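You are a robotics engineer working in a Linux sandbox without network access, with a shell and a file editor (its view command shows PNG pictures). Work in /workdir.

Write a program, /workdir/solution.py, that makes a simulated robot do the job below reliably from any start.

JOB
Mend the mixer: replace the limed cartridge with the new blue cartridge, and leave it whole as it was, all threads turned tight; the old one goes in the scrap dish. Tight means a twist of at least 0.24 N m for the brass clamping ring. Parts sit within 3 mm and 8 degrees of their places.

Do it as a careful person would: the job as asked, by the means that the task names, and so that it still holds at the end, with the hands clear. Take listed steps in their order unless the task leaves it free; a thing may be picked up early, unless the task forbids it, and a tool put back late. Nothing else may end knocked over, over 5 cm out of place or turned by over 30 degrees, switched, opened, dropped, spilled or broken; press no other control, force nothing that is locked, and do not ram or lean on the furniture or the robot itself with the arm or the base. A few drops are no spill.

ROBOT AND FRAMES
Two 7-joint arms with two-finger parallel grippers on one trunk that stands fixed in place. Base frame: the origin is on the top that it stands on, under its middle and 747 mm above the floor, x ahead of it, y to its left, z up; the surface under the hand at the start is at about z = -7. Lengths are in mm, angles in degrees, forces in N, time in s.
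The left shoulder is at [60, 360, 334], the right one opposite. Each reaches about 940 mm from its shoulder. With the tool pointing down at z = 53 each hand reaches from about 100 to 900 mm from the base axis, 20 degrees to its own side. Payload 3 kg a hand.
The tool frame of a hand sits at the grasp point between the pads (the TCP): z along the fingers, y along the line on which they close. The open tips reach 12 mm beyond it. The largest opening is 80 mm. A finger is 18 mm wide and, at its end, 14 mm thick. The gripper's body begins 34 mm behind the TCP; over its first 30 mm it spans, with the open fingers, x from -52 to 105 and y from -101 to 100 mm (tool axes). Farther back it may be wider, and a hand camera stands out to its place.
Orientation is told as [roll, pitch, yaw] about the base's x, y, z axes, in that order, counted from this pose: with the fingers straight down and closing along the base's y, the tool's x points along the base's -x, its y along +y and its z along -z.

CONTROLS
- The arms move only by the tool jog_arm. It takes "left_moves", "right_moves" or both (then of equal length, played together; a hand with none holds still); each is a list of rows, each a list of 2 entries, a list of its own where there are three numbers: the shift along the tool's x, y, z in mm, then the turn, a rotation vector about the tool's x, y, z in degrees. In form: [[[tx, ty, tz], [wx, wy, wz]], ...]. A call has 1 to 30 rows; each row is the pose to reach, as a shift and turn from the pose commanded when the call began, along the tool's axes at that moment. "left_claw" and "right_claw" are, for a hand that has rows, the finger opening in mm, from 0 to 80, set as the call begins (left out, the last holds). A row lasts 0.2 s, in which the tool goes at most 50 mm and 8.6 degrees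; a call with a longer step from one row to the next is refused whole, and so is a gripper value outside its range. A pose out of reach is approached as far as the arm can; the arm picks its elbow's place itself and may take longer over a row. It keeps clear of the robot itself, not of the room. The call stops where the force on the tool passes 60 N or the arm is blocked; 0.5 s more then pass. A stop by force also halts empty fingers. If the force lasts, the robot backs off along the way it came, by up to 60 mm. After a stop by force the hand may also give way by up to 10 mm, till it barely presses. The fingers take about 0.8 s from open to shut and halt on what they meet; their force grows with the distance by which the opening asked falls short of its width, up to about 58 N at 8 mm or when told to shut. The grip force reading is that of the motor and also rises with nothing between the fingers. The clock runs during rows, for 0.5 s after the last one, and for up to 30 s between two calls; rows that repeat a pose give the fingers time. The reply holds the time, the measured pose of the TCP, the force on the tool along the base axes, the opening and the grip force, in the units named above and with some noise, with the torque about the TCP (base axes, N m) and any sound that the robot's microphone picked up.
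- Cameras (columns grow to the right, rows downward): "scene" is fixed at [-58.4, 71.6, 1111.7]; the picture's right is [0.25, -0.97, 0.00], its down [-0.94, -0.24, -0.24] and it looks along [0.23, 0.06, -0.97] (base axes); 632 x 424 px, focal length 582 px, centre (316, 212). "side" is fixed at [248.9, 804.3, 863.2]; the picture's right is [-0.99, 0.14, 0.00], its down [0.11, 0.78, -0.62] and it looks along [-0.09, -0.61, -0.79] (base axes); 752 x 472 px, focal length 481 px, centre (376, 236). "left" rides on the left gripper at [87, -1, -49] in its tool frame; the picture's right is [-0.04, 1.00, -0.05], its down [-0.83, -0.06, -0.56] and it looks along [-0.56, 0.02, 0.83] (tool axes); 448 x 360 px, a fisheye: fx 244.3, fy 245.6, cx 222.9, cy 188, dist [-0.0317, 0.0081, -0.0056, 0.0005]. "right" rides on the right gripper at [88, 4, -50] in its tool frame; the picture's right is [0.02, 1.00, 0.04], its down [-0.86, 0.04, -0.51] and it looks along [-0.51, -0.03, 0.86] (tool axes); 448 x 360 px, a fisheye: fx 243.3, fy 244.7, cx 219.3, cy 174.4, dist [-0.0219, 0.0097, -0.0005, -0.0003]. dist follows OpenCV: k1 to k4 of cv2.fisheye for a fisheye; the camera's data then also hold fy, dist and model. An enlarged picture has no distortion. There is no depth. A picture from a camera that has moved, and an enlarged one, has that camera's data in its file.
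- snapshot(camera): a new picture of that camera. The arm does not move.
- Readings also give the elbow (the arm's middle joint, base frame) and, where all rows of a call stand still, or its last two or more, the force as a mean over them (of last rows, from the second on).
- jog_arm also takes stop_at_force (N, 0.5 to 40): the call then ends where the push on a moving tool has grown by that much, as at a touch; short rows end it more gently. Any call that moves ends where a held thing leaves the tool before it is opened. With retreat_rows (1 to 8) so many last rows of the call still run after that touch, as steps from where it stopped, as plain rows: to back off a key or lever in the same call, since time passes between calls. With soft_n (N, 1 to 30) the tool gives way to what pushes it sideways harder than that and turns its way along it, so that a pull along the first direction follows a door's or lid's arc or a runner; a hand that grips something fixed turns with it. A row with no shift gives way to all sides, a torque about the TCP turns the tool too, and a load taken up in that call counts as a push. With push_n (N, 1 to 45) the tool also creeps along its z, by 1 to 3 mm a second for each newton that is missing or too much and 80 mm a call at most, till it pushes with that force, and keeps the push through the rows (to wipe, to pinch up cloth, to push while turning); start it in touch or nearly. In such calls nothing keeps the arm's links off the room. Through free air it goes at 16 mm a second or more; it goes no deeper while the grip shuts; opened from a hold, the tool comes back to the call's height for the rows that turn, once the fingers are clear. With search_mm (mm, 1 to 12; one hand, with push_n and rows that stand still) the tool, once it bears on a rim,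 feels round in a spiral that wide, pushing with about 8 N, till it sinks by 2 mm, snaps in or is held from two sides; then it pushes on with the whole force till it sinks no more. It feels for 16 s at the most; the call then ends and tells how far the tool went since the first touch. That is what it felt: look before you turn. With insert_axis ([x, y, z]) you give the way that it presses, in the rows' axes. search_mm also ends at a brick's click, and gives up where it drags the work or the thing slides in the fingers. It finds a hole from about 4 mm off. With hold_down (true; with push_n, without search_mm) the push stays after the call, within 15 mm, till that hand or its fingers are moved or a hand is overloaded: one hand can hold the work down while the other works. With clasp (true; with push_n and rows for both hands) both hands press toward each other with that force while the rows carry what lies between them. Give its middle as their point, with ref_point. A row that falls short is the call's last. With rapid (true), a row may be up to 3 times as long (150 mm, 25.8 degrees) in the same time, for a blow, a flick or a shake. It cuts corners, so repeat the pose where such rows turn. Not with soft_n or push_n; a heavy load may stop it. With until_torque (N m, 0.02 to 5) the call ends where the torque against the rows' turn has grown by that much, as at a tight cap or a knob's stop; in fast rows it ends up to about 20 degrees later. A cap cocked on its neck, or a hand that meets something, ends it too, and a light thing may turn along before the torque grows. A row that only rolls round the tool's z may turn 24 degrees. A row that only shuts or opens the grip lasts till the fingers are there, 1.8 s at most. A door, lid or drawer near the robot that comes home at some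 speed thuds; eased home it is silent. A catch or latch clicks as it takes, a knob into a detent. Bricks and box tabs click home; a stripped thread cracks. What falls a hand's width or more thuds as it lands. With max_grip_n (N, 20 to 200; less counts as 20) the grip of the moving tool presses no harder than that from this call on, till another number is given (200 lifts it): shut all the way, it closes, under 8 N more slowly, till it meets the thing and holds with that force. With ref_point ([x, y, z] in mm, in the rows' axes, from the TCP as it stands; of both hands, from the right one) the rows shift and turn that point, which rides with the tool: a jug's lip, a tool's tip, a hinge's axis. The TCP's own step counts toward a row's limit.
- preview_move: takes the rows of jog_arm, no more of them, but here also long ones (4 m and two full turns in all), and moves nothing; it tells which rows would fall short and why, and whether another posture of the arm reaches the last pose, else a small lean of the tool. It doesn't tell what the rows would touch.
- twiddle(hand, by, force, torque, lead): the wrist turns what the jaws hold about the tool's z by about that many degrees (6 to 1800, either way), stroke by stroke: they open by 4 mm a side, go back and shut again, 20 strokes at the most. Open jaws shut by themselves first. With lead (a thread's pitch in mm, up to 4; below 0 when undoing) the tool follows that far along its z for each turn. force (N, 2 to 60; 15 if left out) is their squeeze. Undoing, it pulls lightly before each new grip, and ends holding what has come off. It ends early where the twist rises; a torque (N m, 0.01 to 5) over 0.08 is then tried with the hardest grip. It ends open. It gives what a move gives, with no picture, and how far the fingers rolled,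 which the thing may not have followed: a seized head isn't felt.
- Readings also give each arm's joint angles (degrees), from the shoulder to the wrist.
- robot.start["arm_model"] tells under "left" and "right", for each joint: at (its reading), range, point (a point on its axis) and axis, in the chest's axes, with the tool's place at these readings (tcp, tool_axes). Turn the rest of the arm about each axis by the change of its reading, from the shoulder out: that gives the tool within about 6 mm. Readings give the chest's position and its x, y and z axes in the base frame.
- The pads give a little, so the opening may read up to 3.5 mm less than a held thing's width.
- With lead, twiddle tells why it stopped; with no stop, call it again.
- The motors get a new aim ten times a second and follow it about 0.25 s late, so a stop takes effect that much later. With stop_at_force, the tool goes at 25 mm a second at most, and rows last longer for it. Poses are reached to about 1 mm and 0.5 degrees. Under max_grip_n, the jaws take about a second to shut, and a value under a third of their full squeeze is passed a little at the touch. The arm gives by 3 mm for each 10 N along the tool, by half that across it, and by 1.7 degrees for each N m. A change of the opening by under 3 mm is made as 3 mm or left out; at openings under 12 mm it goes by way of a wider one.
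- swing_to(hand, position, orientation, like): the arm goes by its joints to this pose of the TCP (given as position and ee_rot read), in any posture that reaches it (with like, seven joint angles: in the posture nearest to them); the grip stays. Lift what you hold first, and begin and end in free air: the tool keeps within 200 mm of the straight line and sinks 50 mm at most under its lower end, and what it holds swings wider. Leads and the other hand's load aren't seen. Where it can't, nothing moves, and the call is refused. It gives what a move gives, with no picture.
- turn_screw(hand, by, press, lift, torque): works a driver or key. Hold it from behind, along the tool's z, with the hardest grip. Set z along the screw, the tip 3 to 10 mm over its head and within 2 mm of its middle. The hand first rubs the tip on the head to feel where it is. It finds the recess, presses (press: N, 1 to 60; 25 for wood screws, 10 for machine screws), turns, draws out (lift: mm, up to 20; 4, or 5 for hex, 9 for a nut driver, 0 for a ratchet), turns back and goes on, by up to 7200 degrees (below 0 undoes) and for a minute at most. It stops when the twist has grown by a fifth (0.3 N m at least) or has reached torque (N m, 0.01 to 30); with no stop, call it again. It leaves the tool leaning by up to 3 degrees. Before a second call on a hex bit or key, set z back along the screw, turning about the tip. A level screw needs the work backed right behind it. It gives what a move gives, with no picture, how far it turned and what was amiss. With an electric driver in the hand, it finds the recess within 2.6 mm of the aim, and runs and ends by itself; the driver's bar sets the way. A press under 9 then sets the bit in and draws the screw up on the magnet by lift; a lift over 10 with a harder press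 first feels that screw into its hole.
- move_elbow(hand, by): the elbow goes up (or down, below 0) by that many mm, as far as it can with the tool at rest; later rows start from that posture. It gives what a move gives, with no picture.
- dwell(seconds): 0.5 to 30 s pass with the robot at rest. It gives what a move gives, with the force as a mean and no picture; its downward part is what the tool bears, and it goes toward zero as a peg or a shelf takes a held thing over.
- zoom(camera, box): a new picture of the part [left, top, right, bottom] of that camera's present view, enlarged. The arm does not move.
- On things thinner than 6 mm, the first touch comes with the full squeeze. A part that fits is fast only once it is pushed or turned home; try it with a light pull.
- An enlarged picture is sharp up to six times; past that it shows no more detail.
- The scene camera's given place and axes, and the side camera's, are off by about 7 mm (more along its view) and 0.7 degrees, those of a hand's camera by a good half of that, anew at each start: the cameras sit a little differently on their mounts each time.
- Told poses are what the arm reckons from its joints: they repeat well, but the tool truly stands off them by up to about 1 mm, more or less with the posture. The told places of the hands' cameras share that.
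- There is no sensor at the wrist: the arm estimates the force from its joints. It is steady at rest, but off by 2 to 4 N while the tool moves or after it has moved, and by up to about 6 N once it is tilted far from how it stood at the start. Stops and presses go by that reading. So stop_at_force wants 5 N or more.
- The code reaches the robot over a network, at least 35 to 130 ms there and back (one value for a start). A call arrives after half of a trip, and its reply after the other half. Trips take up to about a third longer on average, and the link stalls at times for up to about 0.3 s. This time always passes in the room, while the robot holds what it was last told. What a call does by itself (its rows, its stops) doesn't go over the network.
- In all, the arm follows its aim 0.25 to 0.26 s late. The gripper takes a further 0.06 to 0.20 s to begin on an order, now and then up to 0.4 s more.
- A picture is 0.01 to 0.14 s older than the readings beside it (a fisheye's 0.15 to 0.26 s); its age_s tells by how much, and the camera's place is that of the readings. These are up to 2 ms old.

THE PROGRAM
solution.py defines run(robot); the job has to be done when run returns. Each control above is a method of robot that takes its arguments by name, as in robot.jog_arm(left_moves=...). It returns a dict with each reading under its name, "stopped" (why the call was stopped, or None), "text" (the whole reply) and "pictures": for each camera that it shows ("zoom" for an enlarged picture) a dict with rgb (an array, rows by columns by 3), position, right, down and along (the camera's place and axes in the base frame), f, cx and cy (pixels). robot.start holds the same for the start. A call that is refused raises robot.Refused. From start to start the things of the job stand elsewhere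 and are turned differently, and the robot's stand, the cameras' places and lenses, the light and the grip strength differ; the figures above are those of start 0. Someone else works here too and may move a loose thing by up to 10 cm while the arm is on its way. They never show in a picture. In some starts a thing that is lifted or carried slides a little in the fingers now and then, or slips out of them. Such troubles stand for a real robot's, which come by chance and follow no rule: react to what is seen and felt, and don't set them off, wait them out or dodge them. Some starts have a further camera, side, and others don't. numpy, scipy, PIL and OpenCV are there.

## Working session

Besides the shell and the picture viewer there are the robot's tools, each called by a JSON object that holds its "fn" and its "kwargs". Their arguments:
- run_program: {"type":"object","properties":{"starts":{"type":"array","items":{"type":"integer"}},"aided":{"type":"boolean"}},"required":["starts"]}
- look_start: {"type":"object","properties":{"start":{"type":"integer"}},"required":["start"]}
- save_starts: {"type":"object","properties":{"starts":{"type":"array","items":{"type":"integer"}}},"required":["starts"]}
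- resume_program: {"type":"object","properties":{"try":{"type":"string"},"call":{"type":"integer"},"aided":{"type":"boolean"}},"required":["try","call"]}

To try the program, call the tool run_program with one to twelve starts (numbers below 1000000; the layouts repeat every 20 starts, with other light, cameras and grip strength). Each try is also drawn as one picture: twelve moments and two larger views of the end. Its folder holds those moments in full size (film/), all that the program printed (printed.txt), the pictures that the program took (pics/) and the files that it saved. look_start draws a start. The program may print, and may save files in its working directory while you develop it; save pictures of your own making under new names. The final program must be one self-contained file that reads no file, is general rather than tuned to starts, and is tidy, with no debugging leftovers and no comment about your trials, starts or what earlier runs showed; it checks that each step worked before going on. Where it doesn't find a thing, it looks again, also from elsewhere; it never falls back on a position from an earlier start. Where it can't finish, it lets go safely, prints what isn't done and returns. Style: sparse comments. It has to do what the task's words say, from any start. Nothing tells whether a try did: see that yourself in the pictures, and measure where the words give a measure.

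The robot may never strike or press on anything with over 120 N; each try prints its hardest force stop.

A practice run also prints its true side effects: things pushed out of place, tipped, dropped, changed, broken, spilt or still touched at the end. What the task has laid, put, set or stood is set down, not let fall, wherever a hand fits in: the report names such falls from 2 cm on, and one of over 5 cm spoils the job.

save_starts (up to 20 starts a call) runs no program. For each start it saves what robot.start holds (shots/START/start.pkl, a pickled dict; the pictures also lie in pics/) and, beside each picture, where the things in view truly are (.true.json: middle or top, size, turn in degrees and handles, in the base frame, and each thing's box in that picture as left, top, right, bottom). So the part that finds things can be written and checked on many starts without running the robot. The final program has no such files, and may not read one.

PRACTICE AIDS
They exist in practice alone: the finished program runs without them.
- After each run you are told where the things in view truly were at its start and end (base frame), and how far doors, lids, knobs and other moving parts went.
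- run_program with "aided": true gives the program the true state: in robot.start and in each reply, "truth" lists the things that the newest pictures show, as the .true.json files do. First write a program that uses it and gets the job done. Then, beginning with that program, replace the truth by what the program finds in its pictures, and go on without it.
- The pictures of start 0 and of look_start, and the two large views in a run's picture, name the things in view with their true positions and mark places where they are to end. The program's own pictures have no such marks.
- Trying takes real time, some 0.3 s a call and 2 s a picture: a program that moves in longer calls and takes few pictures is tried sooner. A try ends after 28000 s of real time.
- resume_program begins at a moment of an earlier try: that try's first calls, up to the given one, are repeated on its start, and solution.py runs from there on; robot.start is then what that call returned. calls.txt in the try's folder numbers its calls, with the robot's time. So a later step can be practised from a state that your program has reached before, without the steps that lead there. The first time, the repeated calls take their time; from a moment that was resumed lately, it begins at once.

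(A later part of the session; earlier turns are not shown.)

```bash
cd /workdir && ls runs/074_start171 runs/074_start171/pics | head -30; for s in 169 170 171 172 173 174 175 176 177 178 179 180; do echo "$s: $(ls runs/074_start$s/pics/*.png | wc -l) pics; $(awk '{print $2}' runs/074_start$s/calls.txt | sort | uniq -c | tr -s ' ' | tr '\n' ';')"; done; head -5 runs/074_start171/calls.txt
```

```text
runs/074_start171:
calls.txt
film
film.png
pics
printed.txt
solution.py

runs/074_start171/pics:
000_left.json
000_left.png
000_right.json
000_right.png
000_scene.json
000_scene.png
000_side.json
000_side.png
004_scene.json
004_scene.png
005_zoom.json
005_zoom.png
007_right.json
007_right.png
010_right.json
010_right.png
012_right.json
012_right.png
016_zoom.json
016_zoom.png
019_zoom.json
169: 61 pics;  1 10.5; 1 100.1; 1 100.6; 1 102.7; 1 105.7; 1 107.0; 1 108.0; 1 109.4; 1 11.0; 1 110.6; 1 113.5; 1 116.4; 1 116.5; 1 116.6; 1 120.9; 1 123.9; 1 124.9; 1 125.8; 1 126.6; 1 127.8; 1 128.6; 1 129.4; 1 13.0; 1 13.5; 1 130.6; 1 131.4; 1 132.3; 1 134.0; 1 136.4; 1 137.2; 1 138.0; 1 139.1; 1 141.4; 1 142.4; 1 144.3; 1 146.8; 1 147.6; 1 148.4; 1 149.4; 1 15.7; 1 151.6; 1 152.6; 1 154.2; 1 156.7; 1 157.5; 1 158.3; 1 159.3; 1 16.2; 1 16.4; 1 161.6; 1 162.6; 1 164.8; 1 167.2; 1 168.0; 1 169.1; 1 170.3; 1 172.6; 1 173.6; 1 175.2; 1 177.7; 1 178.5; 1 179.3; 1 180.3; 1 182.5; 1 183.6; 1 184.4; 1 186.3; 1 188.8; 1 189.6; 1 19.0; 1 19.5; 1 19.6; 1 191.6; 1 192.1; 1 192.5; 1 197.2; 1 197.7; 1 199.8; 1 203.1; 1 204.8; 1 205.8; 1 207.2; 1 208.4; 1 211.7; 1 211.8; 1 218.5; 1 219.3; 1 222.3; 1 223.3; 1 224.7; 1 225.6; 1 226.4; 1 228.4; 1 23.7; 1 230.4; 1 232.2; 1 232.8; 1 233.2; 1 236.6; 1 237.1; 1 237.9; 1 238.1; 1 24.2; 1 24.4; 1 240.1; 1 240.6; 1 242.7; 1 245.4; 1 246.6; 1 247.6; 1 248.9; 1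 25.8; 1 250.9; 1 252.7; 1 253.0; 1 257.0; 1 257.5; 1 257.6; 1 257.8; 1 26.3; 1 26.4; 1 261.0; 1 261.5; 1 261.6; 1 261.8; 1 261.9; 1 263.7; 1 266.1; 1 266.2; 1 266.3; 1 266.4; 1 271.3; 1 271.8; 1 272.8; 1 273.1; 1 275.8; 1 276.3; 1 276.4; 1 28.9; 1 281.1; 1 281.6; 1 281.7; 1 287.6; 1 288.1; 1 288.2; 1 29.4; 1 29.5; 1 294.6; 1 295.2; 1 297.7; 1 301.0; 1 301.1; 1 301.3; 1 307.7; 1 308.2; 1 311.3; 1 312.3; 1 313.1; 1 313.9; 1 315.4; 1 316.6; 1 317.1; 1 317.5; 1 32.3; 1 32.8; 1 324.2; 1 327.0; 1 327.8; 1 328.8; 1 329.6; 1 33.0; 1 330.4; 1 330.9; 1 333.8; 1 337.3; 1 339.1; 1 340.1; 1 341.3; 1 342.3; 1 343.3; 1 345.6; 1 346.8; 1 348.0; 1 348.3; 1 35.6; 1 352.0; 1 352.5; 1 352.6; 1 357.1; 1 357.6; 1 357.7; 1 36.1; 1 36.3; 1 361.5; 1 362.0; 1 364.7; 1 367.7; 1 367.8; 1 367.9; 1 37.7; 1 373.3; 1 373.8; 1 376.9; 1 377.9; 1 379.3; 1 38.2; 1 38.4; 1 380.6; 1 381.1; 1 386.0; 1 386.8; 1 387.6; 1 388.4; 1 389.2; 1 389.8; 1 393.0; 1 394.7; 1 396.0; 1 4.4; 1 402.6; 1 403.6; 1 405.9; 1 406.9; 1 408.6; 1 41.4; 1 41.9; 1 420.0; 1 421.1; 1 423.3; 1 424.1; 1 426.0; 1 43.4; 1 437.4; 1 438.9; 1 441.1; 1 441.9; 1 443.7; 1 450.3; 1 451.3; 1 453.5; 1 454.3; 1 455.6; 1 46.0; 1 462.3; 1 463.7; 1 465.9; 1 466.8; 1 468.5; 1 47.1; 1 475.2; 1 476.4; 1 478.6; 1 479.4; 1 48.1; 1 480.9; 1 482.7; 1 483.7; 1 484.5; 1 485.3; 1 486.1; 1 487.0; 1 487.8; 1 488.6; 1 489.4; 1 490.2; 1 491.1; 1 491.9; 1 492.7; 1 493.5; 1 494.3; 1 495.1; 1 495.9; 1 496.8; 1 497.6; 1 498.4; 1 499.2; 1 50.0; 1 500.1; 1 500.9; 1 501.7; 1 502.5; 1 503.3; 1 504.1; 1 505.1; 1 506.4; 1 506.7; 1 508.9; 1 509.5; 1 509.6; 1 51.6; 1 51.7; 1 51.8; 1 514.2; 1 514.8; 1 514.9; 1 521.3; 1 521.8; 1 522.5; 1 522.6; 1 529.6; 1 531.0; 1 531.5; 1 534.6; 1 535.6; 1 537.0; 1 538.3; 1 538.8; 1 539.1; 1 543.4; 1 544.3; 1 545.1; 1 546.0; 1 546.8; 1 547.3; 1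 550.8; 1 553.2; 1 554.5; 1 555.5; 1 556.7; 1 557.7; 1 558.7; 1 56.2; 1 560.8; 1 561.9; 1 563.1; 1 564.3; 1 565.5; 1 566.8; 1 568.0; 1 569.2; 1 570.4; 1 571.6; 1 572.8; 1 573.2; 1 575.2; 1 575.7; 1 575.8; 1 581.1; 1 581.6; 1 581.7; 1 585.1; 1 585.7; 2 588.0; 1 59.3; 1 594.8; 1 596.0; 1 596.5; 1 599.6; 1 6.8; 1 6.9; 1 60.3; 1 600.6; 1 601.4; 1 602.3; 1 603.1; 1 604.8; 1 606.0; 1 606.5; 1 606.9; 1 61.1; 1 61.9; 1 611.0; 1 611.8; 1 612.3; 1 614.5; 1 617.3; 1 618.7; 1 619.9; 1 62.7; 1 621.1; 1 622.1; 1 623.1; 1 623.9; 1 625.9; 1 627.1; 1 628.3; 1 629.5; 1 630.7; 1 631.9; 1 633.1; 1 634.4; 1 635.6; 1 636.8; 1 638.0; 1 638.5; 1 638.8; 1 64.1; 1 645.3; 1 645.8; 1 645.9; 1 646.0; 1 646.1; 1 646.2; 1 646.3; 1 648.1; 1 65.0; 1 650.8; 1 650.9; 1 651.0; 1 655.1; 1 655.6; 1 655.7; 1 655.8; 1 655.9; 1 656.0; 1 66.4; 1 66.9; 1 660.1; 1 660.6; 1 661.4; 1 666.7; 1 67.2; 1 7.0; 1 71.4; 1 71.9; 1 74.0; 1 76.8; 1 78.1; 1 79.1; 1 80.5; 1 81.7; 1 82.1; 1 82.2; 1 85.1; 1 88.1; 1 89.1; 1 89.9; 1 91.8; 1 92.7; 1 94.9; 1 95.4; 1 95.8;
170: 71 pics;  1 10.2; 1 100.8; 1 103.1; 2 103.2; 1 106.8; 1 109.7; 1 11.9; 1 110.7; 1 112.0; 1 112.8; 1 113.5; 1 114.5; 1 115.4; 1 116.2; 1 117.8; 1 12.4; 1 120.2; 1 121.0; 1 121.7; 1 122.7; 1 124.8; 1 125.6; 1 127.4; 1 129.8; 1 130.6; 1 131.3; 1 132.3; 1 134.4; 1 135.2; 1 135.9; 1 137.5; 1 139.8; 1 14.5; 1 140.6; 1 141.3; 1 142.2; 1 144.4; 1 145.1; 1 146.9; 1 149.3; 2 15.0; 1 150.0; 1 150.8; 1 151.7; 1 153.9; 1 154.6; 1 156.6; 1 158.9; 1 159.7; 1 161.6; 1 162.1; 1 162.4; 1 166.4; 1 166.8; 1 168.8; 1 17.6; 1 171.4; 1 172.8; 1 173.8; 1 175.1; 1 176.3; 1 178.7; 2 178.8; 2 178.9; 2 179.0; 1 179.1; 2 179.2; 1 18.0; 1 18.1; 1 185.4; 1 188.3; 1 189.3; 1 190.0; 1 191.4; 1 192.1; 1 192.9; 1 194.6; 1 195.1; 1 195.4; 1 197.8; 1 198.2; 1 199.0; 1 199.1; 1 202.7; 1 203.1; 1 205.2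; 1 207.9; 1 209.1; 1 210.3; 1 211.4; 1 211.7; 1 213.4; 2 213.9; 1 217.1; 2 217.6; 1 22.1; 1 22.5; 1 22.6; 1 223.2; 1 223.7; 1 224.6; 1 224.8; 1 227.0; 2 227.5; 1 231.3; 2 231.8; 1 234.4; 1 234.8; 1 234.9; 1 24.0; 1 24.4; 1 24.5; 1 241.3; 1 241.7; 2 242.5; 1 248.3; 1 248.8; 1 251.8; 1 252.7; 1 253.5; 1 254.2; 1 255.1; 1 256.4; 1 257.6; 1 258.1; 1 258.4; 1 26.9; 1 262.8; 1 263.6; 1 264.3; 1 265.0; 1 265.8; 1 266.2; 1 269.0; 1 27.3; 1 27.4; 1 272.4; 1 274.1; 1 275.2; 1 276.4; 1 277.3; 1 278.3; 1 279.0; 1 281.3; 1 282.6; 1 283.8; 1 284.1; 1 286.2; 1 286.7; 1 286.8; 1 291.4; 1 291.8; 1 291.9; 1 296.0; 1 296.5; 2 297.2; 1 299.8; 1 3.6; 1 30.1; 1 30.6; 1 30.7; 1 300.4; 1 303.4; 1 304.3; 1 305.3; 1 306.0; 1 307.6; 1 308.3; 1 311.3; 1 311.5; 1 314.3; 2 314.9; 1 318.9; 2 319.4; 1 325.8; 1 326.3; 1 33.3; 1 33.7; 1 33.8; 1 343.5; 1 344.7; 1 345.1; 1 346.9; 1 347.3; 1 349.6; 1 35.2; 1 35.6; 1 35.7; 1 350.1; 1 353.4; 1 357.4; 1 357.7; 1 360.6; 2 361.1; 1 364.3; 1 364.8; 1 364.9; 1 369.6; 1 370.2; 1 370.9; 1 371.0; 1 373.9; 1 374.3; 1 377.3; 1 378.2; 1 379.0; 1 379.8; 1 38.7; 1 381.1; 1 382.2; 1 382.7; 1 387.8; 1 388.6; 1 389.4; 1 39.1; 1 390.1; 1 390.6; 1 393.9; 1 395.7; 1 396.9; 1 40.1; 1 403.5; 1 404.4; 1 406.6; 1 407.5; 1 409.1; 1 415.6; 1 416.6; 1 418.7; 1 419.5; 1 42.7; 1 421.0; 1 427.7; 1 429.0; 1 43.9; 1 431.2; 1 431.9; 1 433.5; 1 44.9; 1 440.0; 1 441.0; 1 443.1; 1 443.9; 1 444.6; 1 446.0; 1 45.3; 1 45.4; 1 453.9; 1 454.9; 1 457.0; 1 457.9; 1 459.4; 1 463.3; 1 464.2; 1 464.9; 1 465.7; 1 466.4; 1 467.2; 1 468.1; 1 469.3; 1 469.5; 1 471.7; 2 472.2; 1 476.2; 1 476.6; 1 476.7; 1 48.5; 1 481.5; 1 481.9; 2 482.5; 1 486.7; 1 487.1; 1 490.1; 1 491.1; 1 492.7; 1 493.9; 1 494.3; 1 494.6; 1 498.4; 1 499.2; 1 499.6; 1 502.9; 1 505.6; 1 506.9; 1 508.1; 1 509.2; 1 51.5; 1 510.4; 1 510.6; 1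 513.2; 1 513.6; 1 513.7; 1 518.1; 1 518.5; 1 518.6; 1 52.4; 1 522.0; 1 522.4; 1 53.8; 1 538.6; 1 538.7; 1 54.5; 1 545.5; 1 546.0; 1 549.0; 1 549.9; 1 55.9; 1 551.1; 1 552.2; 1 552.7; 1 553.0; 1 556.8; 1 557.2; 1 559.3; 1 56.3; 1 56.6; 1 562.1; 1 563.3; 1 564.4; 1 565.6; 1 567.0; 1 568.0; 1 568.7; 1 569.5; 1 571.6; 1 572.8; 1 574.0; 1 574.4; 1 574.7; 1 577.5; 2 578.0; 1 581.0; 1 581.4; 1 581.5; 1 585.3; 1 585.7; 1 586.6; 1 593.2; 1 594.2; 1 595.1; 1 6.1; 2 6.2; 1 60.2; 1 60.6; 1 62.6; 1 65.3; 1 66.6; 1 67.6; 1 68.9; 1 70.1; 2 70.4; 1 73.0; 1 76.0; 1 76.9; 1 77.9; 1 78.6; 1 80.5; 1 81.2; 1 83.5; 1 83.9; 1 84.2; 1 87.8; 1 88.3; 1 9.7; 1 90.3; 1 93.0; 1 94.5; 1 95.4; 1 96.8; 1 97.9;
171: 76 pics;  1 10.2; 1 113.7; 1 116.5; 2 116.6; 1 12.0; 1 12.4; 1 121.2; 1 122.2; 1 122.6; 1 125.6; 1 126.5; 1 127.9; 1 129.0; 1 129.4; 2 129.8; 1 136.4; 1 137.9; 1 138.7; 1 139.4; 1 14.6; 1 140.2; 1 140.6; 1 144.8; 1 15.0; 1 15.1; 1 150.2; 1 151.1; 1 151.8; 1 152.6; 1 153.9; 1 155.5; 1 157.1; 1 161.9; 1 166.8; 1 166.9; 1 17.8; 1 173.5; 1 174.6; 1 176.3; 1 178.8; 1 18.2; 1 18.3; 1 180.3; 1 181.3; 1 182.6; 1 183.7; 1 190.3; 1 191.8; 1 192.1; 1 192.2; 1 198.8; 1 199.7; 1 2.4; 1 202.7; 1 203.6; 1 205.2; 1 206.0; 1 208.1; 1 208.6; 1 208.9; 1 212.7; 1 213.1; 1 215.1; 1 218.1; 1 219.7; 1 22.2; 1 22.7; 1 22.8; 1 221.2; 1 222.2; 1 223.5; 1 224.7; 1 227.3; 2 230.7; 1 230.8; 1 234.7; 1 237.7; 1 238.6; 1 239.3; 1 24.1; 2 24.6; 1 240.1; 1 241.9; 1 242.7; 1 243.4; 1 244.3; 1 245.1; 1 245.8; 1 247.5; 1 249.8; 1 250.6; 1 251.3; 1 252.2; 1 254.4; 1 255.3; 1 256.5; 1 258.8; 1 259.5; 1 260.3; 1 261.2; 1 263.4; 1 264.3; 1 266.0; 1 268.4; 1 269.1; 1 269.9; 1 27.0; 1 27.5; 1 27.6; 1 271.7; 1 273.8; 1 274.7; 1 275.5; 1 276.2; 1 277.9; 1 280.3; 1 281.2; 1 281.9; 1 282.8; 1 285.0; 1 285.9; 1 288.1; 1 290.4; 1 291.1;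 1 291.9; 1 292.8; 1 295.0; 1 295.9; 1 297.7; 1 30.3; 1 30.8; 1 30.9; 1 300.0; 1 300.7; 1 302.7; 1 303.1; 1 303.4; 1 309.4; 1 310.2; 1 311.3; 1 313.6; 1 319.2; 1 319.6; 1 321.4; 1 321.8; 1 324.0; 1 324.4; 1 328.0; 1 33.4; 1 33.8; 1 33.9; 1 331.7; 1 332.0; 1 334.8; 2 335.2; 1 339.4; 2 339.9; 1 346.3; 1 346.7; 1 349.9; 1 35.3; 1 35.7; 1 35.8; 1 350.0; 1 352.8; 1 355.7; 1 356.6; 1 357.8; 1 358.5; 1 359.3; 1 361.2; 1 363.1; 1 364.9; 1 365.3; 1 365.7; 1 368.4; 1 368.9; 1 369.6; 1 369.7; 1 371.6; 1 372.1; 1 374.1; 1 376.6; 1 377.8; 1 378.8; 1 379.9; 1 38.7; 1 380.1; 1 381.9; 2 382.4; 1 386.6; 1 387.0; 1 387.1; 1 39.2; 1 390.4; 1 390.9; 1 391.8; 1 392.1; 1 393.9; 1 394.3; 1 394.4; 1 398.9; 2 399.4; 1 40.2; 1 402.0; 1 402.4; 1 402.5; 1 405.0; 1 405.5; 1 407.9; 1 411.2; 2 411.3; 1 415.4; 1 415.8; 1 418.8; 1 419.7; 1 420.7; 1 421.4; 1 422.6; 1 423.8; 1 424.2; 1 424.5; 1 428.3; 1 429.1; 1 429.5; 1 43.0; 1 432.3; 1 436.1; 1 437.7; 1 438.7; 1 439.8; 1 44.2; 1 440.8; 1 441.7; 1 442.4; 1 443.2; 1 443.9; 1 444.8; 1 446.9; 1 448.1; 1 449.3; 1 45.1; 2 45.6; 1 450.4; 1 451.8; 1 454.4; 1 454.7; 1 457.4; 2 457.9; 1 462.1; 1 462.5; 1 462.6; 1 468.9; 1 469.4; 2 470.1; 1 475.1; 1 475.6; 1 478.6; 1 479.5; 1 480.2; 1 481.0; 1 482.6; 1 483.7; 1 484.2; 1 489.9; 1 49.2; 1 490.6; 1 491.0; 1 494.2; 1 495.6; 1 496.9; 1 502.2; 1 503.5; 1 504.9; 1 507.1; 1 507.5; 1 508.9; 1 509.4; 1 512.6; 1 514.4; 1 515.7; 1 52.1; 1 522.3; 1 523.2; 1 525.4; 1 526.3; 1 527.0; 1 527.8; 1 528.5; 1 529.3; 1 53.1; 1 530.8; 1 537.3; 1 538.3; 1 54.2; 1 54.9; 1 540.4; 1 541.4; 1 542.9; 1 549.4; 1 550.4; 1 552.5; 1 553.5; 1 555.0; 1 56.3; 1 56.7; 1 561.5; 1 563.1; 1 565.2; 1 566.2; 1 567.7; 1 57.1; 1 574.3; 1 575.2; 1 577.3; 1 578.3; 1 579.8; 1 583.2; 1 584.2; 1 584.9; 1 585.6; 1 586.4; 1 587.1; 1 587.9; 1 588.6; 1 589.3; 1 590.1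; 1 590.8; 1 591.6; 1 592.3; 1 593.0; 1 593.8; 1 594.5; 1 595.3; 1 596.0; 1 596.7; 1 597.5; 1 598.2; 1 599.0; 1 599.7; 2 6.3; 1 6.4; 1 60.3; 1 600.4; 1 601.2; 1 601.9; 1 602.6; 1 603.6; 1 604.9; 1 605.9; 1 607.4; 1 609.4; 1 61.0; 1 610.3; 1 611.0; 1 611.8; 1 612.5; 1 613.4; 1 614.6; 1 614.8; 1 617.5; 2 618.0; 1 623.3; 1 623.7; 1 623.8; 1 63.4; 1 630.1; 1 630.6; 1 642.1; 3 644.8; 1 649.6; 1 650.0; 1 653.0; 1 653.9; 1 654.7; 1 656.5; 1 657.6; 1 658.1; 1 658.3; 1 662.1; 1 662.9; 1 663.6; 1 664.3; 1 665.1; 1 665.5; 1 668.8; 1 671.2; 1 672.5; 1 673.5; 1 674.6; 1 676.1; 1 677.0; 1 677.8; 1 679.7; 1 681.0; 1 682.1; 1 683.2; 1 684.4; 1 685.5; 1 686.7; 1 687.8; 1 688.9; 1 69.3; 1 69.8; 1 690.1; 1 691.2; 1 692.4; 1 692.6; 1 695.7; 2 696.2; 1 700.1; 2 700.6; 1 704.0; 1 704.4; 1 71.5; 2 715.5; 1 72.0; 1 722.3; 1 723.0; 1 723.5; 1 726.4; 1 727.4; 1 729.1; 1 730.2; 1 730.7; 1 730.9; 1 736.9; 1 737.7; 1 738.4; 1 739.2; 1 739.6; 1 74.1; 1 74.5; 1 741.5; 1 744.4; 1 745.9; 1 746.8; 1 747.9; 1 748.9; 1 749.8; 1 751.7; 1 752.9; 1 754.0; 1 755.1; 1 756.3; 1 757.4; 1 758.6; 1 759.7; 1 760.9; 1 762.0; 1 762.4; 1 762.7; 1 764.6; 1 765.0; 1 765.1; 1 769.5; 2 769.9; 1 77.6; 1 773.3; 1 773.7; 1 774.5; 1 781.1; 1 782.8; 1 80.6; 1 81.0; 1 81.1; 1 83.7; 1 84.1; 1 84.2; 1 9.8; 1 90.5; 1 91.0;
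172: 85 pics;  1 10.1; 1 10.6; 1 117.8; 1 12.4; 1 120.1; 1 120.2; 1 120.3; 1 125.0; 1 125.5; 1 128.5; 1 129.6; 1 13.0; 1 130.4; 1 131.2; 1 132.0; 1 132.8; 1 134.2; 1 135.4; 1 135.9; 1 136.3; 1 136.4; 1 138.8; 1 139.6; 1 140.8; 1 144.8; 1 145.3; 1 147.2; 1 147.7; 1 149.9; 1 15.2; 1 15.7; 1 15.8; 1 150.4; 1 153.5; 1 156.8; 1 157.2; 1 157.4; 1 162.6; 1 163.1; 1 163.2; 1 170.2; 1 170.8; 1 18.6; 1 19.1; 1 19.3; 1 191.7; 1 191.8; 1 197.0; 1 197.5; 1 200.6; 1 201.6; 1 203.5; 1 204.7; 1 205.2; 1 205.7; 1 205.8; 1 207.1; 1 207.9; 1 209.9; 1 214.6; 1 215.1; 1 217.0; 1 217.5; 1 219.8; 1 220.3; 1 223.4; 1 226.4; 1 226.9; 1 227.0; 1 23.3; 1 23.8; 1 23.9; 1 231.9; 1 232.4; 1 232.5; 1 235.7; 1 236.2; 1 25.4; 1 25.9; 1 259.2; 1 26.0; 1 261.6; 2 261.8; 1 266.3; 1 266.8; 1 269.9; 1 270.9; 1 272.3; 1 273.5; 1 274.0; 1 274.4; 1 274.6; 1 28.4; 1 28.9; 1 281.2; 1 283.4; 1 284.2; 1 285.0; 1 285.5; 1 29.1; 1 292.1; 1 297.5; 1 298.5; 1 299.7; 1 3.4; 1 300.9; 1 302.5; 1 307.4; 1 31.9; 1 312.2; 1 312.3; 1 319.0; 1 319.8; 1 32.4; 1 32.5; 1 321.6; 1 324.4; 1 325.8; 1 327.3; 1 328.7; 1 330.1; 1 331.3; 1 337.9; 1 339.6; 1 339.9; 1 340.0; 1 346.5; 1 349.5; 1 35.2; 1 35.7; 1 35.8; 1 350.5; 1 351.4; 1 352.2; 1 354.1; 1 354.9; 1 357.1; 1 357.6; 1 358.0; 1 361.7; 1 362.2; 1 364.2; 1 367.1; 1 368.6; 1 369.9; 1 37.2; 1 37.8; 1 37.9; 1 371.3; 1 372.5; 1 375.2; 1 377.9; 1 378.0; 1 378.1; 1 381.8; 1 384.8; 1 385.8; 1 386.6; 1 387.4; 1 389.3; 1 390.1; 1 391.7; 1 393.5; 1 394.3; 1 395.1; 1 395.9; 1 397.7; 1 40.9; 1 400.1; 1 400.9; 1 401.7; 1 402.8; 1 405.0; 1 406.0; 1 407.7; 1 41.4; 1 410.1; 1 410.9; 1 411.8; 1 412.8; 1 415.0; 1 416.0; 1 416.8; 1 417.6; 1 418.4; 1 419.2; 1 42.5; 1 420.9; 1 423.3; 1 424.1; 1 424.9; 1 425.9; 1 428.1; 1 429.1; 1 430.8; 1 433.2; 1 434.0; 1 434.8; 1 436.0; 1 438.2; 1 439.2; 1 440.9; 1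 443.3; 1 444.1; 1 446.1; 1 446.6; 1 447.0; 1 45.2; 1 451.9; 1 452.4; 1 454.4; 1 457.2; 1 458.4; 1 459.7; 1 46.4; 1 461.1; 1 462.3; 1 465.6; 1 465.7; 1 47.4; 1 47.9; 1 471.2; 1 474.2; 1 475.2; 1 476.7; 1 477.5; 1 479.4; 1 48.0; 1 480.0; 1 480.4; 1 483.6; 1 484.1; 1 484.9; 1 485.1; 1 486.9; 1 487.4; 1 489.5; 1 492.5; 1 493.8; 1 494.8; 1 496.0; 1 498.2; 1 500.2; 1 500.5; 1 504.5; 1 505.0; 1 505.1; 1 509.5; 1 51.6; 1 510.0; 1 510.1; 1 510.3; 1 515.5; 1 516.0; 1 517.0; 1 518.9; 1 522.1; 1 522.5; 1 524.9; 1 525.4; 1 525.5; 1 528.8; 1 529.3; 1 529.4; 1 535.2; 1 535.7; 1 535.9; 1 54.6; 1 542.5; 1 543.7; 1 544.2; 1 545.0; 1 545.1; 1 55.6; 1 551.0; 1 551.5; 1 554.6; 1 555.6; 1 556.4; 1 557.3; 1 558.7; 1 559.9; 1 56.4; 1 560.4; 1 560.8; 1 565.0; 1 565.9; 1 566.7; 1 567.2; 1 569.9; 1 57.2; 1 573.4; 1 575.5; 1 576.5; 1 577.7; 1 578.7; 1 579.7; 1 582.2; 1 583.5; 1 584.8; 1 585.0; 1 588.7; 1 589.2; 1 589.3; 1 59.0; 1 59.8; 1 592.5; 1 593.0; 1 593.2; 1 598.8; 1 599.3; 1 6.4; 1 6.5; 1 6.6; 1 60.6; 1 600.0; 1 600.1; 1 601.9; 1 602.4; 1 605.4; 1 606.5; 1 608.4; 1 609.6; 1 610.1; 1 615.3; 1 616.1; 1 616.9; 1 617.7; 1 618.2; 1 62.0; 1 62.5; 1 62.9; 1 621.4; 1 623.3; 1 624.7; 1 631.3; 1 632.4; 1 634.6; 1 635.6; 1 637.5; 1 644.1; 1 645.1; 1 647.4; 1 648.2; 1 650.0; 1 656.6; 1 658.0; 1 66.0; 1 66.9; 1 660.2; 1 661.0; 1 661.9; 1 663.1; 1 670.1; 1 671.1; 1 673.3; 1 674.1; 1 676.0; 1 683.1; 1 684.1; 1 686.3; 1 687.1; 1 688.8; 1 69.3; 1 693.9; 1 694.9; 1 695.7; 1 696.5; 1 697.3; 1 698.1; 1 699.0; 1 699.8; 1 700.6; 1 701.4; 1 702.2; 1 703.0; 1 703.9; 1 704.7; 1 705.5; 1 706.3; 1 707.1; 1 707.9; 1 708.7; 1 709.9; 1 711.1; 1 711.4; 1 713.5; 1 714.0; 1 714.2; 1 718.4; 1 718.9; 1 719.0; 1 72.9; 1 725.5; 1 726.0; 1 726.4; 1 726.5; 1 728.7; 1 729.2; 1 73.5; 1 732.3; 1 733.3; 1 735.0; 1 736.2; 1 736.7; 1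 737.0; 1 740.8; 1 741.4; 1 744.5; 1 747.2; 1 748.5; 1 749.6; 1 75.3; 1 75.8; 1 750.8; 1 752.3; 1 753.3; 1 754.1; 1 756.3; 1 757.6; 1 758.9; 1 760.1; 1 761.3; 1 762.5; 1 763.7; 1 764.9; 1 765.2; 1 767.4; 1 767.9; 1 768.0; 1 772.2; 1 772.8; 1 772.9; 1 778.5; 1 779.0; 1 78.0; 1 78.5; 1 780.4; 1 780.5; 1 783.5; 1 784.1; 1 787.1; 1 788.1; 1 788.9; 1 789.8; 1 791.0; 1 792.2; 1 792.7; 1 793.0; 1 797.6; 1 798.4; 1 799.3; 1 800.1; 1 800.9; 1 801.4; 1 803.4; 1 806.5; 1 808.0; 1 809.1; 1 81.5; 1 810.3; 1 811.8; 1 812.8; 1 815.1; 1 816.3; 1 817.5; 1 818.7; 1 820.0; 1 821.2; 1 822.4; 1 823.6; 1 824.1; 1 824.4; 1 830.0; 1 830.5; 1 830.6; 1 835.1; 1 835.6; 1 835.7; 1 835.8; 1 835.9; 1 84.7; 1 841.1; 1 841.6; 1 842.5; 1 849.1; 1 85.2; 1 85.3; 1 850.1; 1 90.4; 1 90.9; 1 91.0; 1 94.2; 1 94.7;
< truncated lines 35-39 >
...7.0; 1 287.1; 1 290.7; 2 291.2; 1 296.6; 1 297.1; 1 297.2; 1 3.4; 1 301.2; 1 301.6; 1 304.3; 2 306.5; 1 306.6; 1 31.4; 1 31.9; 1 310.0; 1 310.4; 1 313.4; 1 314.4; 1 315.1; 1 316.5; 1 317.6; 1 318.1; 1 318.4; 1 32.0; 1 321.6; 1 322.4; 1 323.1; 1 323.6; 1 326.2; 1 329.9; 1 331.9; 1 332.9; 1 334.1; 1 335.0; 1 336.0; 1 336.7; 1 339.0; 1 34.6; 1 340.2; 1 341.4; 1 342.6; 1 342.9; 1 346.3; 2 346.8; 1 35.0; 1 35.1; 1 351.2; 1 351.7; 1 351.8; 1 354.9; 1 355.4; 1 356.1; 1 356.2; 1 358.8; 1 359.2; 1 36.5; 1 36.9; 1 362.2; 1 363.2; 1 363.9; 1 364.7; 1 366.0; 1 367.2; 1 367.8; 1 37.0; 1 372.9; 1 373.6; 1 374.4; 1 375.2; 1 375.9; 1 376.4; 1 379.6; 1 381.2; 1 382.5; 1 391.8; 1 392.8; 1 394.9; 1 395.9; 1 397.9; 1 40.0; 1 40.5; 1 404.4; 1 405.8; 1 407.9; 1 408.7; 1 41.5; 1 410.3; 1 416.8; 1 417.8; 1 419.9; 1 420.7; 1 422.2; 1 428.8; 1 429.8; 1 43.9; 1 431.9; 1 432.7; 1 433.4; 1 435.0; 1 44.9; 1 441.5; 1 442.9; 1 445.1; 1 445.8; 1 447.4; 1 45.8; 1 453.9; 1 455.3; 1 457.5; 1 458.2; 1 459.8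; 2 46.4; 1 462.1; 1 463.1; 1 463.8; 1 464.6; 1 465.3; 1 466.1; 1 466.8; 1 467.6; 1 468.5; 1 469.8; 1 470.1; 1 472.7; 1 473.1; 1 473.2; 1 477.6; 2 478.1; 1 484.5; 1 485.0; 2 485.6; 1 491.6; 1 492.1; 1 495.1; 1 496.0; 1 496.8; 1 497.5; 1 499.8; 1 50.8; 1 500.9; 1 501.4; 1 501.7; 1 505.9; 1 506.7; 1 507.4; 1 507.9; 1 511.1; 1 513.7; 1 514.7; 1 515.6; 1 516.8; 1 518.2; 1 519.2; 1 521.2; 1 522.2; 1 523.3; 1 524.5; 1 525.7; 1 526.9; 1 527.2; 1 528.9; 1 529.4; 1 529.5; 1 53.8; 1 534.2; 1 534.7; 1 534.8; 1 537.9; 1 538.4; 1 54.8; 1 542.3; 2 545.6; 1 545.7; 1 550.1; 1 550.5; 1 553.5; 1 554.5; 1 555.8; 1 557.0; 1 557.4; 1 557.7; 1 56.1; 1 56.9; 1 561.5; 1 561.9; 1 563.9; 1 566.5; 1 567.8; 1 568.7; 1 570.0; 1 571.0; 1 571.9; 1 573.8; 1 574.9; 1 576.0; 1 577.2; 1 578.4; 1 579.5; 1 58.2; 1 58.7; 1 580.6; 1 581.8; 1 583.0; 1 584.1; 1 585.3; 1 586.6; 1 587.0; 1 587.3; 1 589.9; 1 59.0; 1 590.3; 1 590.6; 1 596.1; 1 596.6; 1 596.7; 1 6.1; 2 6.2; 1 601.3; 1 601.8; 1 62.6; 1 624.0; 1 628.0; 1 629.0; 1 63.1; 1 65.1; 1 68.3; 1 69.8; 1 71.2; 1 72.7; 1 74.0; 1 75.0; 1 76.3; 1 77.5; 1 80.2; 1 83.4; 2 83.5; 1 87.1; 1 9.7; 1 90.1; 1 91.0; 1 91.8; 1 92.5; 1 94.2; 1 95.0; 1 95.7; 1 97.7; 1 99.6;
178: 78 pics;  1 10.5; 1 100.8; 1 103.5; 1 104.8; 1 106.1; 1 107.3; 1 108.8; 1 11.0; 1 110.0; 1 110.4; 1 110.5; 1 113.9; 1 117.0; 1 118.0; 1 119.7; 1 12.8; 1 120.5; 1 121.3; 1 122.3; 1 123.1; 1 123.9; 1 125.7; 1 128.1; 1 128.9; 1 129.7; 1 13.3; 1 130.9; 1 133.1; 1 133.9; 1 135.4; 1 137.9; 1 138.7; 1 139.5; 1 140.7; 1 142.9; 1 143.7; 1 145.5; 1 147.9; 1 148.8; 1 149.6; 1 15.6; 1 151.5; 1 153.7; 1 154.5; 1 156.1; 1 158.6; 1 159.4; 1 16.1; 1 16.2; 1 161.7; 1 162.2; 1 162.5; 1 168.6; 1 169.2; 1 171.2; 1 174.2; 1 175.5; 1 176.6; 1 178.0; 1 179.2; 1 184.7; 1 188.7; 1 188.8; 1 189.0; 1 19.3; 1 19.8; 1 192.6; 1 195.6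; 1 196.6; 1 197.4; 1 198.3; 1 199.1; 1 2.6; 1 20.0; 1 200.3; 1 201.1; 1 202.0; 1 203.8; 1 204.3; 1 204.7; 1 207.7; 1 208.2; 1 209.0; 1 209.2; 1 211.1; 1 211.6; 1 213.6; 1 216.1; 1 217.3; 1 218.3; 1 219.6; 1 219.9; 1 222.1; 1 222.6; 1 222.8; 1 228.4; 1 228.9; 1 229.0; 1 233.7; 1 234.2; 1 235.2; 1 235.6; 1 237.8; 1 238.3; 1 238.5; 1 24.0; 1 24.5; 1 24.7; 1 244.3; 1 244.8; 1 245.0; 1 247.8; 1 248.3; 1 248.4; 1 253.1; 1 253.6; 1 254.8; 1 254.9; 1 257.8; 1 258.3; 1 26.1; 1 26.6; 1 26.8; 1 261.4; 1 262.4; 1 263.6; 1 264.8; 1 265.3; 1 265.8; 1 272.6; 1 273.1; 1 275.2; 1 277.7; 1 279.1; 1 280.5; 1 281.7; 1 282.9; 1 283.3; 1 285.1; 1 285.6; 1 285.8; 1 289.4; 1 289.9; 1 29.2; 1 29.7; 1 29.8; 1 290.0; 1 294.9; 1 295.4; 1 295.5; 1 302.2; 1 303.4; 1 303.9; 1 304.8; 1 305.1; 1 312.4; 1 313.2; 1 313.7; 1 316.7; 1 317.8; 1 319.1; 1 32.6; 1 320.4; 1 320.9; 1 321.3; 1 327.5; 1 328.4; 1 329.2; 1 33.1; 1 33.3; 1 330.0; 1 330.8; 1 331.3; 1 334.2; 1 337.7; 1 339.7; 1 340.7; 1 341.9; 1 342.9; 1 343.9; 1 344.7; 1 345.5; 1 347.8; 1 349.1; 1 35.9; 1 350.3; 1 350.6; 1 354.5; 1 355.1; 1 355.2; 1 359.2; 1 359.7; 1 359.9; 1 36.4; 1 36.6; 1 361.7; 1 362.3; 1 363.1; 1 363.2; 1 369.8; 1 370.3; 1 373.4; 1 374.4; 1 375.2; 1 376.0; 1 377.5; 1 378.7; 1 379.2; 1 38.0; 1 38.5; 1 38.7; 1 385.6; 1 386.4; 1 386.9; 1 390.3; 1 392.1; 1 393.5; 1 400.1; 1 401.6; 1 403.8; 1 404.8; 1 405.7; 1 406.5; 1 407.3; 1 408.9; 1 41.7; 1 415.5; 1 416.6; 1 418.8; 1 419.6; 1 42.2; 1 421.2; 1 427.8; 1 428.8; 1 43.8; 1 431.1; 1 432.0; 1 433.6; 1 440.2; 1 441.2; 1 443.4; 1 444.2; 1 445.1; 1 445.9; 1 446.7; 1 448.1; 1 455.5; 1 456.7; 1 459.0; 1 459.8; 1 46.6; 1 461.4; 1 465.5; 1 466.5; 1 467.3; 1 468.1; 1 468.9; 1 469.8; 1 470.6; 1 471.6; 1 472.4; 1 473.2; 1 474.0; 1 474.8; 1 475.6; 1 476.5; 1 478.0; 1 479.6; 1 48.0; 1 480.4; 1 481.2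; 1 482.0; 1 482.9; 1 483.7; 1 484.5; 1 485.3; 1 486.1; 1 486.9; 1 487.7; 1 488.5; 1 49.0; 1 49.5; 1 49.7; 1 490.3; 1 491.5; 1 491.9; 1 494.9; 1 495.4; 1 495.6; 1 498.8; 1 499.4; 1 499.5; 1 505.1; 1 505.7; 1 506.3; 1 506.4; 1 512.5; 1 513.0; 1 514.0; 1 515.0; 1 517.4; 1 517.7; 1 519.7; 1 520.2; 1 520.4; 1 524.8; 1 525.3; 1 525.4; 1 528.7; 1 529.2; 1 54.3; 1 548.7; 1 550.0; 1 550.5; 1 552.3; 1 552.8; 1 555.0; 1 555.6; 1 559.3; 1 563.5; 1 564.0; 1 564.2; 1 569.9; 1 57.3; 1 570.4; 1 570.5; 1 576.0; 1 576.5; 1 578.8; 1 58.3; 1 581.5; 1 581.6; 1 581.8; 1 587.5; 1 588.0; 1 591.0; 1 592.0; 1 592.8; 1 593.6; 1 594.5; 1 596.2; 1 597.4; 1 597.9; 1 598.2; 1 6.8; 1 6.9; 1 60.3; 1 603.9; 1 604.4; 1 607.9; 1 61.1; 1 610.9; 1 612.3; 1 613.5; 1 614.7; 1 615.9; 1 617.4; 1 62.5; 1 620.0; 1 620.3; 1 622.5; 1 623.0; 1 623.1; 1 626.6; 1 627.1; 1 627.2; 1 63.0; 1 63.5; 1 632.1; 1 632.7; 1 645.9; 1 646.0; 1 651.4; 1 651.9; 1 655.0; 1 656.0; 1 656.8; 1 657.6; 1 659.5; 1 660.7; 1 661.2; 1 661.6; 1 665.8; 1 666.6; 1 667.5; 1 668.3; 1 669.1; 1 669.6; 1 67.8; 1 671.8; 1 674.8; 1 676.3; 1 677.3; 1 678.5; 1 679.7; 1 68.2; 1 680.2; 1 680.5; 1 683.3; 1 683.9; 1 684.0; 1 690.5; 1 691.0; 1 691.1; 1 696.7; 1 697.3; 1 698.1; 1 7.0; 1 70.4; 1 702.6; 1 703.6; 1 73.2; 1 74.6; 1 75.8; 1 77.2; 1 78.4; 1 78.8; 1 79.0; 1 82.0; 1 85.0; 1 86.0; 1 86.8; 1 87.7; 1 89.5; 1 90.3; 1 92.6; 1 93.1; 1 93.5; 1 98.2; 1 98.7;
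179: 76 pics;  1 10.2; 1 10.7; 1 114.3; 1 114.4; 1 119.9; 1 12.6; 1 120.4; 1 123.3; 1 124.3; 1 125.5; 1 126.6; 1 127.0; 2 127.4; 1 13.0; 1 134.0; 1 135.5; 1 136.3; 1 136.7; 1 141.0; 1 146.3; 1 147.3; 1 149.1; 1 15.2; 1 15.6; 1 15.7; 1 150.4; 1 152.0; 1 155.8; 1 160.1; 1 160.2; 1 166.8; 1 167.7; 1 169.5; 1 172.5; 1 173.9; 1 175.4; 1 176.4; 1 177.7; 1 178.9; 1 18.4; 2 18.9; 1 185.4; 1 187.0; 1 187.9; 1 188.2; 1 188.3; 1 194.8; 1 197.8; 1 198.7; 1 199.5; 1 200.2; 1 201.0; 1 202.8; 1 203.6; 1 204.3; 1 206.3; 1 208.2; 1 210.3; 1 210.8; 1 211.1; 1 214.7; 1 215.1; 1 217.2; 1 22.9; 1 220.1; 1 221.6; 1 222.8; 1 224.1; 1 225.3; 1 228.0; 1 23.3; 1 23.4; 1 230.6; 2 230.7; 1 234.5; 1 237.4; 1 238.4; 1 239.1; 1 239.9; 1 24.8; 1 241.7; 1 242.5; 1 243.2; 1 244.2; 1 244.9; 1 245.8; 1 247.5; 1 249.8; 1 25.2; 1 25.3; 1 250.6; 1 251.3; 1 252.3; 1 254.4; 1 255.2; 1 255.9; 1 257.6; 1 260.0; 1 260.7; 1 261.4; 1 262.8; 1 265.0; 1 265.7; 1 267.3; 1 269.6; 1 27.7; 1 270.3; 1 271.1; 1 272.0; 1 274.2; 1 274.9; 1 276.7; 1 279.8; 1 28.1; 1 28.2; 1 280.5; 1 281.3; 1 283.0; 1 285.1; 1 285.9; 1 287.4; 1 290.5; 1 291.2; 1 292.0; 1 294.1; 1 296.3; 1 297.0; 1 298.8; 1 3.4; 1 301.1; 1 301.8; 1 304.0; 1 304.4; 1 304.7; 1 308.7; 1 309.2; 1 31.0; 1 31.4; 1 31.5; 1 311.2; 1 314.2; 1 315.8; 1 316.7; 1 318.1; 1 319.2; 1 324.2; 1 327.3; 2 327.4; 1 331.0; 1 333.9; 1 334.9; 1 335.6; 1 336.4; 1 337.1; 1 338.3; 1 339.0; 1 339.8; 1 34.1; 1 34.5; 1 34.6; 1 341.7; 1 343.5; 1 343.9; 1 344.2; 1 347.8; 1 348.3; 1 349.0; 1 349.1; 1 35.9; 1 351.1; 1 351.5; 1 353.6; 1 356.9; 1 358.3; 1 359.5; 1 36.4; 1 36.5; 1 360.6; 1 360.9; 1 362.6; 2 363.1; 1 367.3; 2 367.8; 1 371.0; 1 371.5; 1 372.4; 1 372.7; 1 378.7; 1 379.1; 2 379.2; 1 381.0; 1 381.4; 1 381.5; 1 383.9; 1 384.3; 1 384.4; 1 386.7; 1 387.2; 1 389.0; 2 389.1; 2 389.2; 2 389.3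; 2 389.4; 2 389.5; 2 389.6; 1 39.4; 1 39.9; 1 394.0; 1 394.4; 1 397.4; 1 398.4; 1 399.1; 1 399.9; 1 40.9; 1 401.0; 1 402.2; 1 402.6; 1 403.0; 1 407.8; 1 408.2; 1 410.3; 1 413.2; 1 414.2; 1 415.2; 1 416.3; 1 416.6; 1 418.3; 2 418.8; 1 422.2; 2 422.7; 1 428.5; 1 428.9; 1 429.0; 1 43.8; 1 435.6; 1 436.7; 1 437.2; 2 438.0; 1 445.2; 1 447.2; 1 447.6; 1 45.0; 1 450.6; 1 451.5; 1 452.7; 1 453.8; 1 454.3; 1 454.6; 1 458.3; 1 459.0; 1 459.8; 1 46.0; 1 46.4; 1 46.5; 1 460.5; 1 461.2; 1 461.7; 1 464.5; 1 467.7; 1 469.5; 1 470.7; 1 471.8; 1 472.8; 1 473.7; 1 474.5; 1 476.9; 1 478.1; 1 479.2; 1 479.5; 1 482.7; 1 483.1; 1 483.2; 1 487.1; 1 487.6; 1 487.7; 1 493.2; 1 493.7; 1 495.7; 2 499.2; 1 499.3; 1 50.0; 1 505.5; 1 505.9; 1 508.9; 1 509.8; 1 511.2; 1 512.3; 1 512.8; 1 517.0; 1 517.8; 1 518.5; 1 519.2; 1 520.0; 1 520.4; 1 523.8; 1 525.6; 1 526.9; 1 53.0; 1 53.9; 1 533.5; 1 534.4; 1 536.6; 1 537.5; 1 538.3; 1 539.6; 1 546.6; 1 547.7; 1 549.9; 1 55.3; 1 550.6; 1 552.0; 1 558.5; 1 559.5; 1 56.0; 1 56.8; 1 561.8; 1 562.5; 1 563.9; 1 570.4; 1 571.4; 1 573.5; 1 574.3; 1 575.6; 1 58.7; 1 582.2; 1 583.3; 1 585.6; 1 586.4; 1 587.9; 1 595.7; 1 596.8; 1 599.0; 1 599.7; 2 6.7; 1 6.8; 1 60.6; 1 601.2; 1 603.2; 1 604.1; 1 604.9; 1 605.6; 1 606.4; 1 607.1; 1 608.1; 1 609.2; 1 609.5; 1 612.3; 2 612.8; 1 617.2; 1 617.6; 1 617.7; 1 62.6; 1 624.3; 1 624.7; 1 625.1; 1 625.2; 1 63.9; 1 632.0; 1 632.4; 1 635.4; 1 636.3; 1 638.0; 1 639.1; 1 639.5; 1 639.8; 1 64.4; 1 64.8; 1 643.8; 1 644.2; 1 647.6; 1 650.4; 1 651.8; 1 652.7; 1 653.9; 1 654.8; 1 655.7; 1 656.5; 1 658.6; 1 659.9; 1 66.5; 1 661.0; 1 662.2; 1 663.3; 1 664.5; 1 665.6; 1 665.8; 1 668.6; 1 669.0; 1 669.1; 1 67.2; 1 673.4; 2 673.9; 1 677.3; 1 677.7; 2 679.4; 1 68.4; 1 686.4; 1 687.2; 1 687.6; 1 690.6; 1 691.5; 1 692.3; 1 694.1; 1 695.3; 1 695.7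; 1 696.0; 1 700.0; 1 700.7; 1 701.5; 1 702.2; 1 703.0; 1 703.4; 1 705.5; 1 708.2; 1 709.8; 1 71.5; 1 710.7; 1 711.8; 1 713.3; 1 714.2; 1 716.2; 1 717.4; 1 718.5; 1 719.6; 1 72.0; 1 720.8; 1 721.9; 1 723.1; 1 724.2; 1 725.4; 1 726.5; 1 727.7; 1 728.1; 1 728.4; 1 73.7; 1 730.7; 2 731.2; 1 735.4; 1 735.8; 1 735.9; 1 739.0; 1 739.5; 1 74.2; 1 740.2; 1 746.9; 1 747.9; 1 76.3; 1 76.8; 1 79.1; 1 82.3; 1 82.7; 1 82.8; 1 89.4; 1 90.1; 2 90.6; 1 93.2; 1 93.7;
180: 71 pics;  1 10.2; 1 10.7; 1 100.5; 1 103.5; 1 105.0; 1 106.2; 1 107.2; 1 108.6; 1 109.7; 1 110.0; 1 110.1; 1 113.1; 1 116.0; 1 117.0; 1 118.9; 1 119.7; 1 12.4; 1 12.9; 1 120.4; 1 121.8; 1 122.5; 1 123.3; 1 125.0; 1 127.3; 1 128.1; 1 128.9; 1 130.0; 1 132.2; 1 133.2; 1 133.9; 1 134.7; 1 136.3; 1 138.7; 1 139.5; 1 140.2; 1 142.2; 1 144.4; 1 145.3; 1 147.4; 1 149.8; 1 15.1; 1 15.5; 1 15.6; 1 150.5; 1 151.3; 1 152.2; 1 154.4; 1 155.4; 1 157.5; 1 159.8; 1 160.6; 1 161.3; 1 162.3; 1 164.5; 1 165.4; 1 167.5; 1 169.8; 1 170.6; 1 171.4; 1 172.3; 1 174.5; 1 175.5; 1 177.5; 1 179.9; 1 18.5; 1 180.7; 1 182.8; 1 183.3; 1 183.6; 1 188.5; 1 189.0; 1 19.0; 1 19.1; 1 191.0; 1 193.9; 1 195.0; 1 196.0; 1 197.4; 1 198.5; 1 2.4; 1 204.2; 1 208.6; 2 208.7; 1 212.3; 1 215.3; 1 216.2; 1 217.0; 1 217.8; 1 219.1; 1 219.9; 1 220.6; 1 222.6; 1 224.6; 1 226.5; 1 228.5; 1 23.0; 1 23.5; 1 23.6; 1 230.4; 1 232.4; 1 234.3; 1 236.3; 1 237.9; 1 238.3; 1 238.7; 1 24.9; 1 242.1; 1 242.5; 1 243.4; 1 243.5; 1 246.3; 1 246.7; 1 248.8; 1 25.4; 1 25.5; 1 251.1; 1 252.2; 1 253.4; 1 254.6; 1 254.8; 1 258.0; 2 258.5; 1 258.6; 1 261.6; 1 262.0; 2 262.1; 1 264.5; 1 265.0; 1 265.9; 1 267.8; 1 269.6; 1 269.9; 1 27.9; 1 273.3; 2 273.8; 1 277.0; 1 277.4; 1 277.5; 1 28.3; 1 28.4; 1 283.5; 2 284.0; 1 286.6; 1 287.1; 1 287.8; 1 287.9; 1 290.3; 1 290.7; 1 293.7; 1 294.7; 1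 295.4; 1 296.2; 1 297.6; 1 298.7; 1 299.2; 1 299.5; 1 302.3; 1 303.1; 1 303.9; 1 304.6; 1 305.4; 1 305.8; 1 308.7; 1 31.2; 1 31.6; 1 31.7; 1 312.0; 1 313.9; 1 314.9; 1 316.0; 1 317.0; 1 317.9; 1 318.7; 1 321.1; 1 322.2; 1 323.3; 1 323.6; 1 328.4; 2 328.9; 1 333.3; 1 333.8; 1 333.9; 1 34.3; 1 34.7; 1 34.8; 1 340.5; 1 340.9; 1 341.6; 1 341.7; 1 344.1; 1 344.5; 1 347.5; 1 348.5; 1 349.4; 1 350.4; 1 351.2; 1 352.1; 1 355.1; 1 355.4; 1 357.7; 1 358.7; 1 359.1; 1 359.2; 1 36.2; 1 36.6; 1 36.7; 1 363.6; 1 364.0; 1 364.1; 1 370.7; 1 371.1; 1 387.3; 1 388.5; 1 388.9; 1 39.7; 1 390.7; 1 391.2; 1 393.3; 1 393.8; 1 397.7; 1 40.1; 1 401.4; 1 401.7; 1 404.5; 2 405.0; 1 408.2; 2 408.7; 1 41.1; 1 414.3; 1 414.8; 1 415.5; 1 415.6; 1 417.9; 1 418.4; 1 421.4; 1 422.4; 1 423.1; 1 423.9; 1 424.6; 1 426.5; 1 427.7; 1 428.1; 1 43.7; 1 433.2; 1 434.0; 1 434.7; 1 435.5; 1 436.2; 1 436.7; 1 440.1; 1 441.6; 1 442.9; 1 449.6; 1 45.0; 1 45.9; 1 450.5; 1 452.7; 1 453.6; 1 454.8; 1 46.3; 1 46.4; 1 463.0; 1 464.4; 1 466.5; 1 467.3; 1 468.0; 1 469.7; 1 478.7; 1 479.6; 1 481.9; 1 482.6; 1 484.3; 1 493.7; 1 494.6; 1 496.8; 1 497.6; 1 498.9; 1 50.2; 1 505.5; 1 506.4; 1 508.6; 1 509.4; 1 511.2; 1 517.8; 1 518.8; 1 520.9; 1 521.7; 1 523.4; 1 529.9; 1 53.1; 1 530.9; 1 533.0; 1 533.8; 1 534.5; 1 535.3; 1 536.1; 1 537.7; 1 54.1; 1 540.2; 1 541.2; 1 541.9; 1 542.7; 1 543.5; 1 544.2; 1 545.2; 1 546.3; 1 546.6; 1 549.0; 1 549.4; 1 549.5; 1 55.4; 1 553.5; 1 553.9; 1 554.0; 1 56.2; 1 560.4; 1 560.9; 2 561.5; 1 567.9; 1 568.3; 1 57.0; 1 571.3; 1 572.3; 1 573.1; 1 573.8; 1 575.5; 1 576.8; 1 577.3; 1 577.6; 1 58.9; 1 581.6; 1 582.4; 1 583.1; 1 583.9; 1 584.4; 1 587.8; 1 590.1; 1 591.3; 1 592.2; 1 593.4; 1 594.4; 1 595.3; 1 596.1; 1 598.2; 1 599.5; 2 6.7; 1 6.8; 1 60.9; 1 600.6; 1 601.8; 1 602.9; 1 604.1; 1 604.4; 1 606.3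; 2 606.8; 1 611.0; 2 611.5; 1 614.7; 1 615.2; 1 617.0; 1 617.1; 1 62.2; 1 62.7; 1 623.7; 1 624.1; 1 627.1; 1 628.1; 1 63.0; 1 630.0; 1 631.1; 1 631.6; 1 631.9; 1 636.0; 1 636.8; 1 637.3; 1 639.5; 1 642.0; 1 643.4; 1 644.3; 1 645.5; 1 646.9; 1 647.9; 1 648.6; 1 650.7; 1 651.9; 1 653.0; 1 654.2; 1 655.3; 1 656.5; 1 657.6; 1 658.8; 1 660.0; 1 661.1; 1 662.3; 1 663.4; 1 663.9; 1 664.2; 1 67.0; 1 67.4; 1 670.0; 1 670.4; 2 670.5; 2 670.6; 2 670.7; 1 673.5; 2 674.0; 1 676.0; 1 676.5; 1 677.3; 1 682.7; 1 69.5; 1 72.1; 1 73.4; 1 74.4; 1 75.7; 1 76.9; 2 77.2; 1 80.0; 1 83.0; 1 84.0; 1 85.6; 1 86.4; 1 87.1; 1 89.1; 1 91.0; 1 93.2; 1 93.7; 1 94.0; 1 98.0; 1 98.5;
1 2.4 s jog_arm
2 6.3 s jog_arm
3 6.3 s snapshot
4 6.4 s zoom
5 9.8 s jog_arm
```

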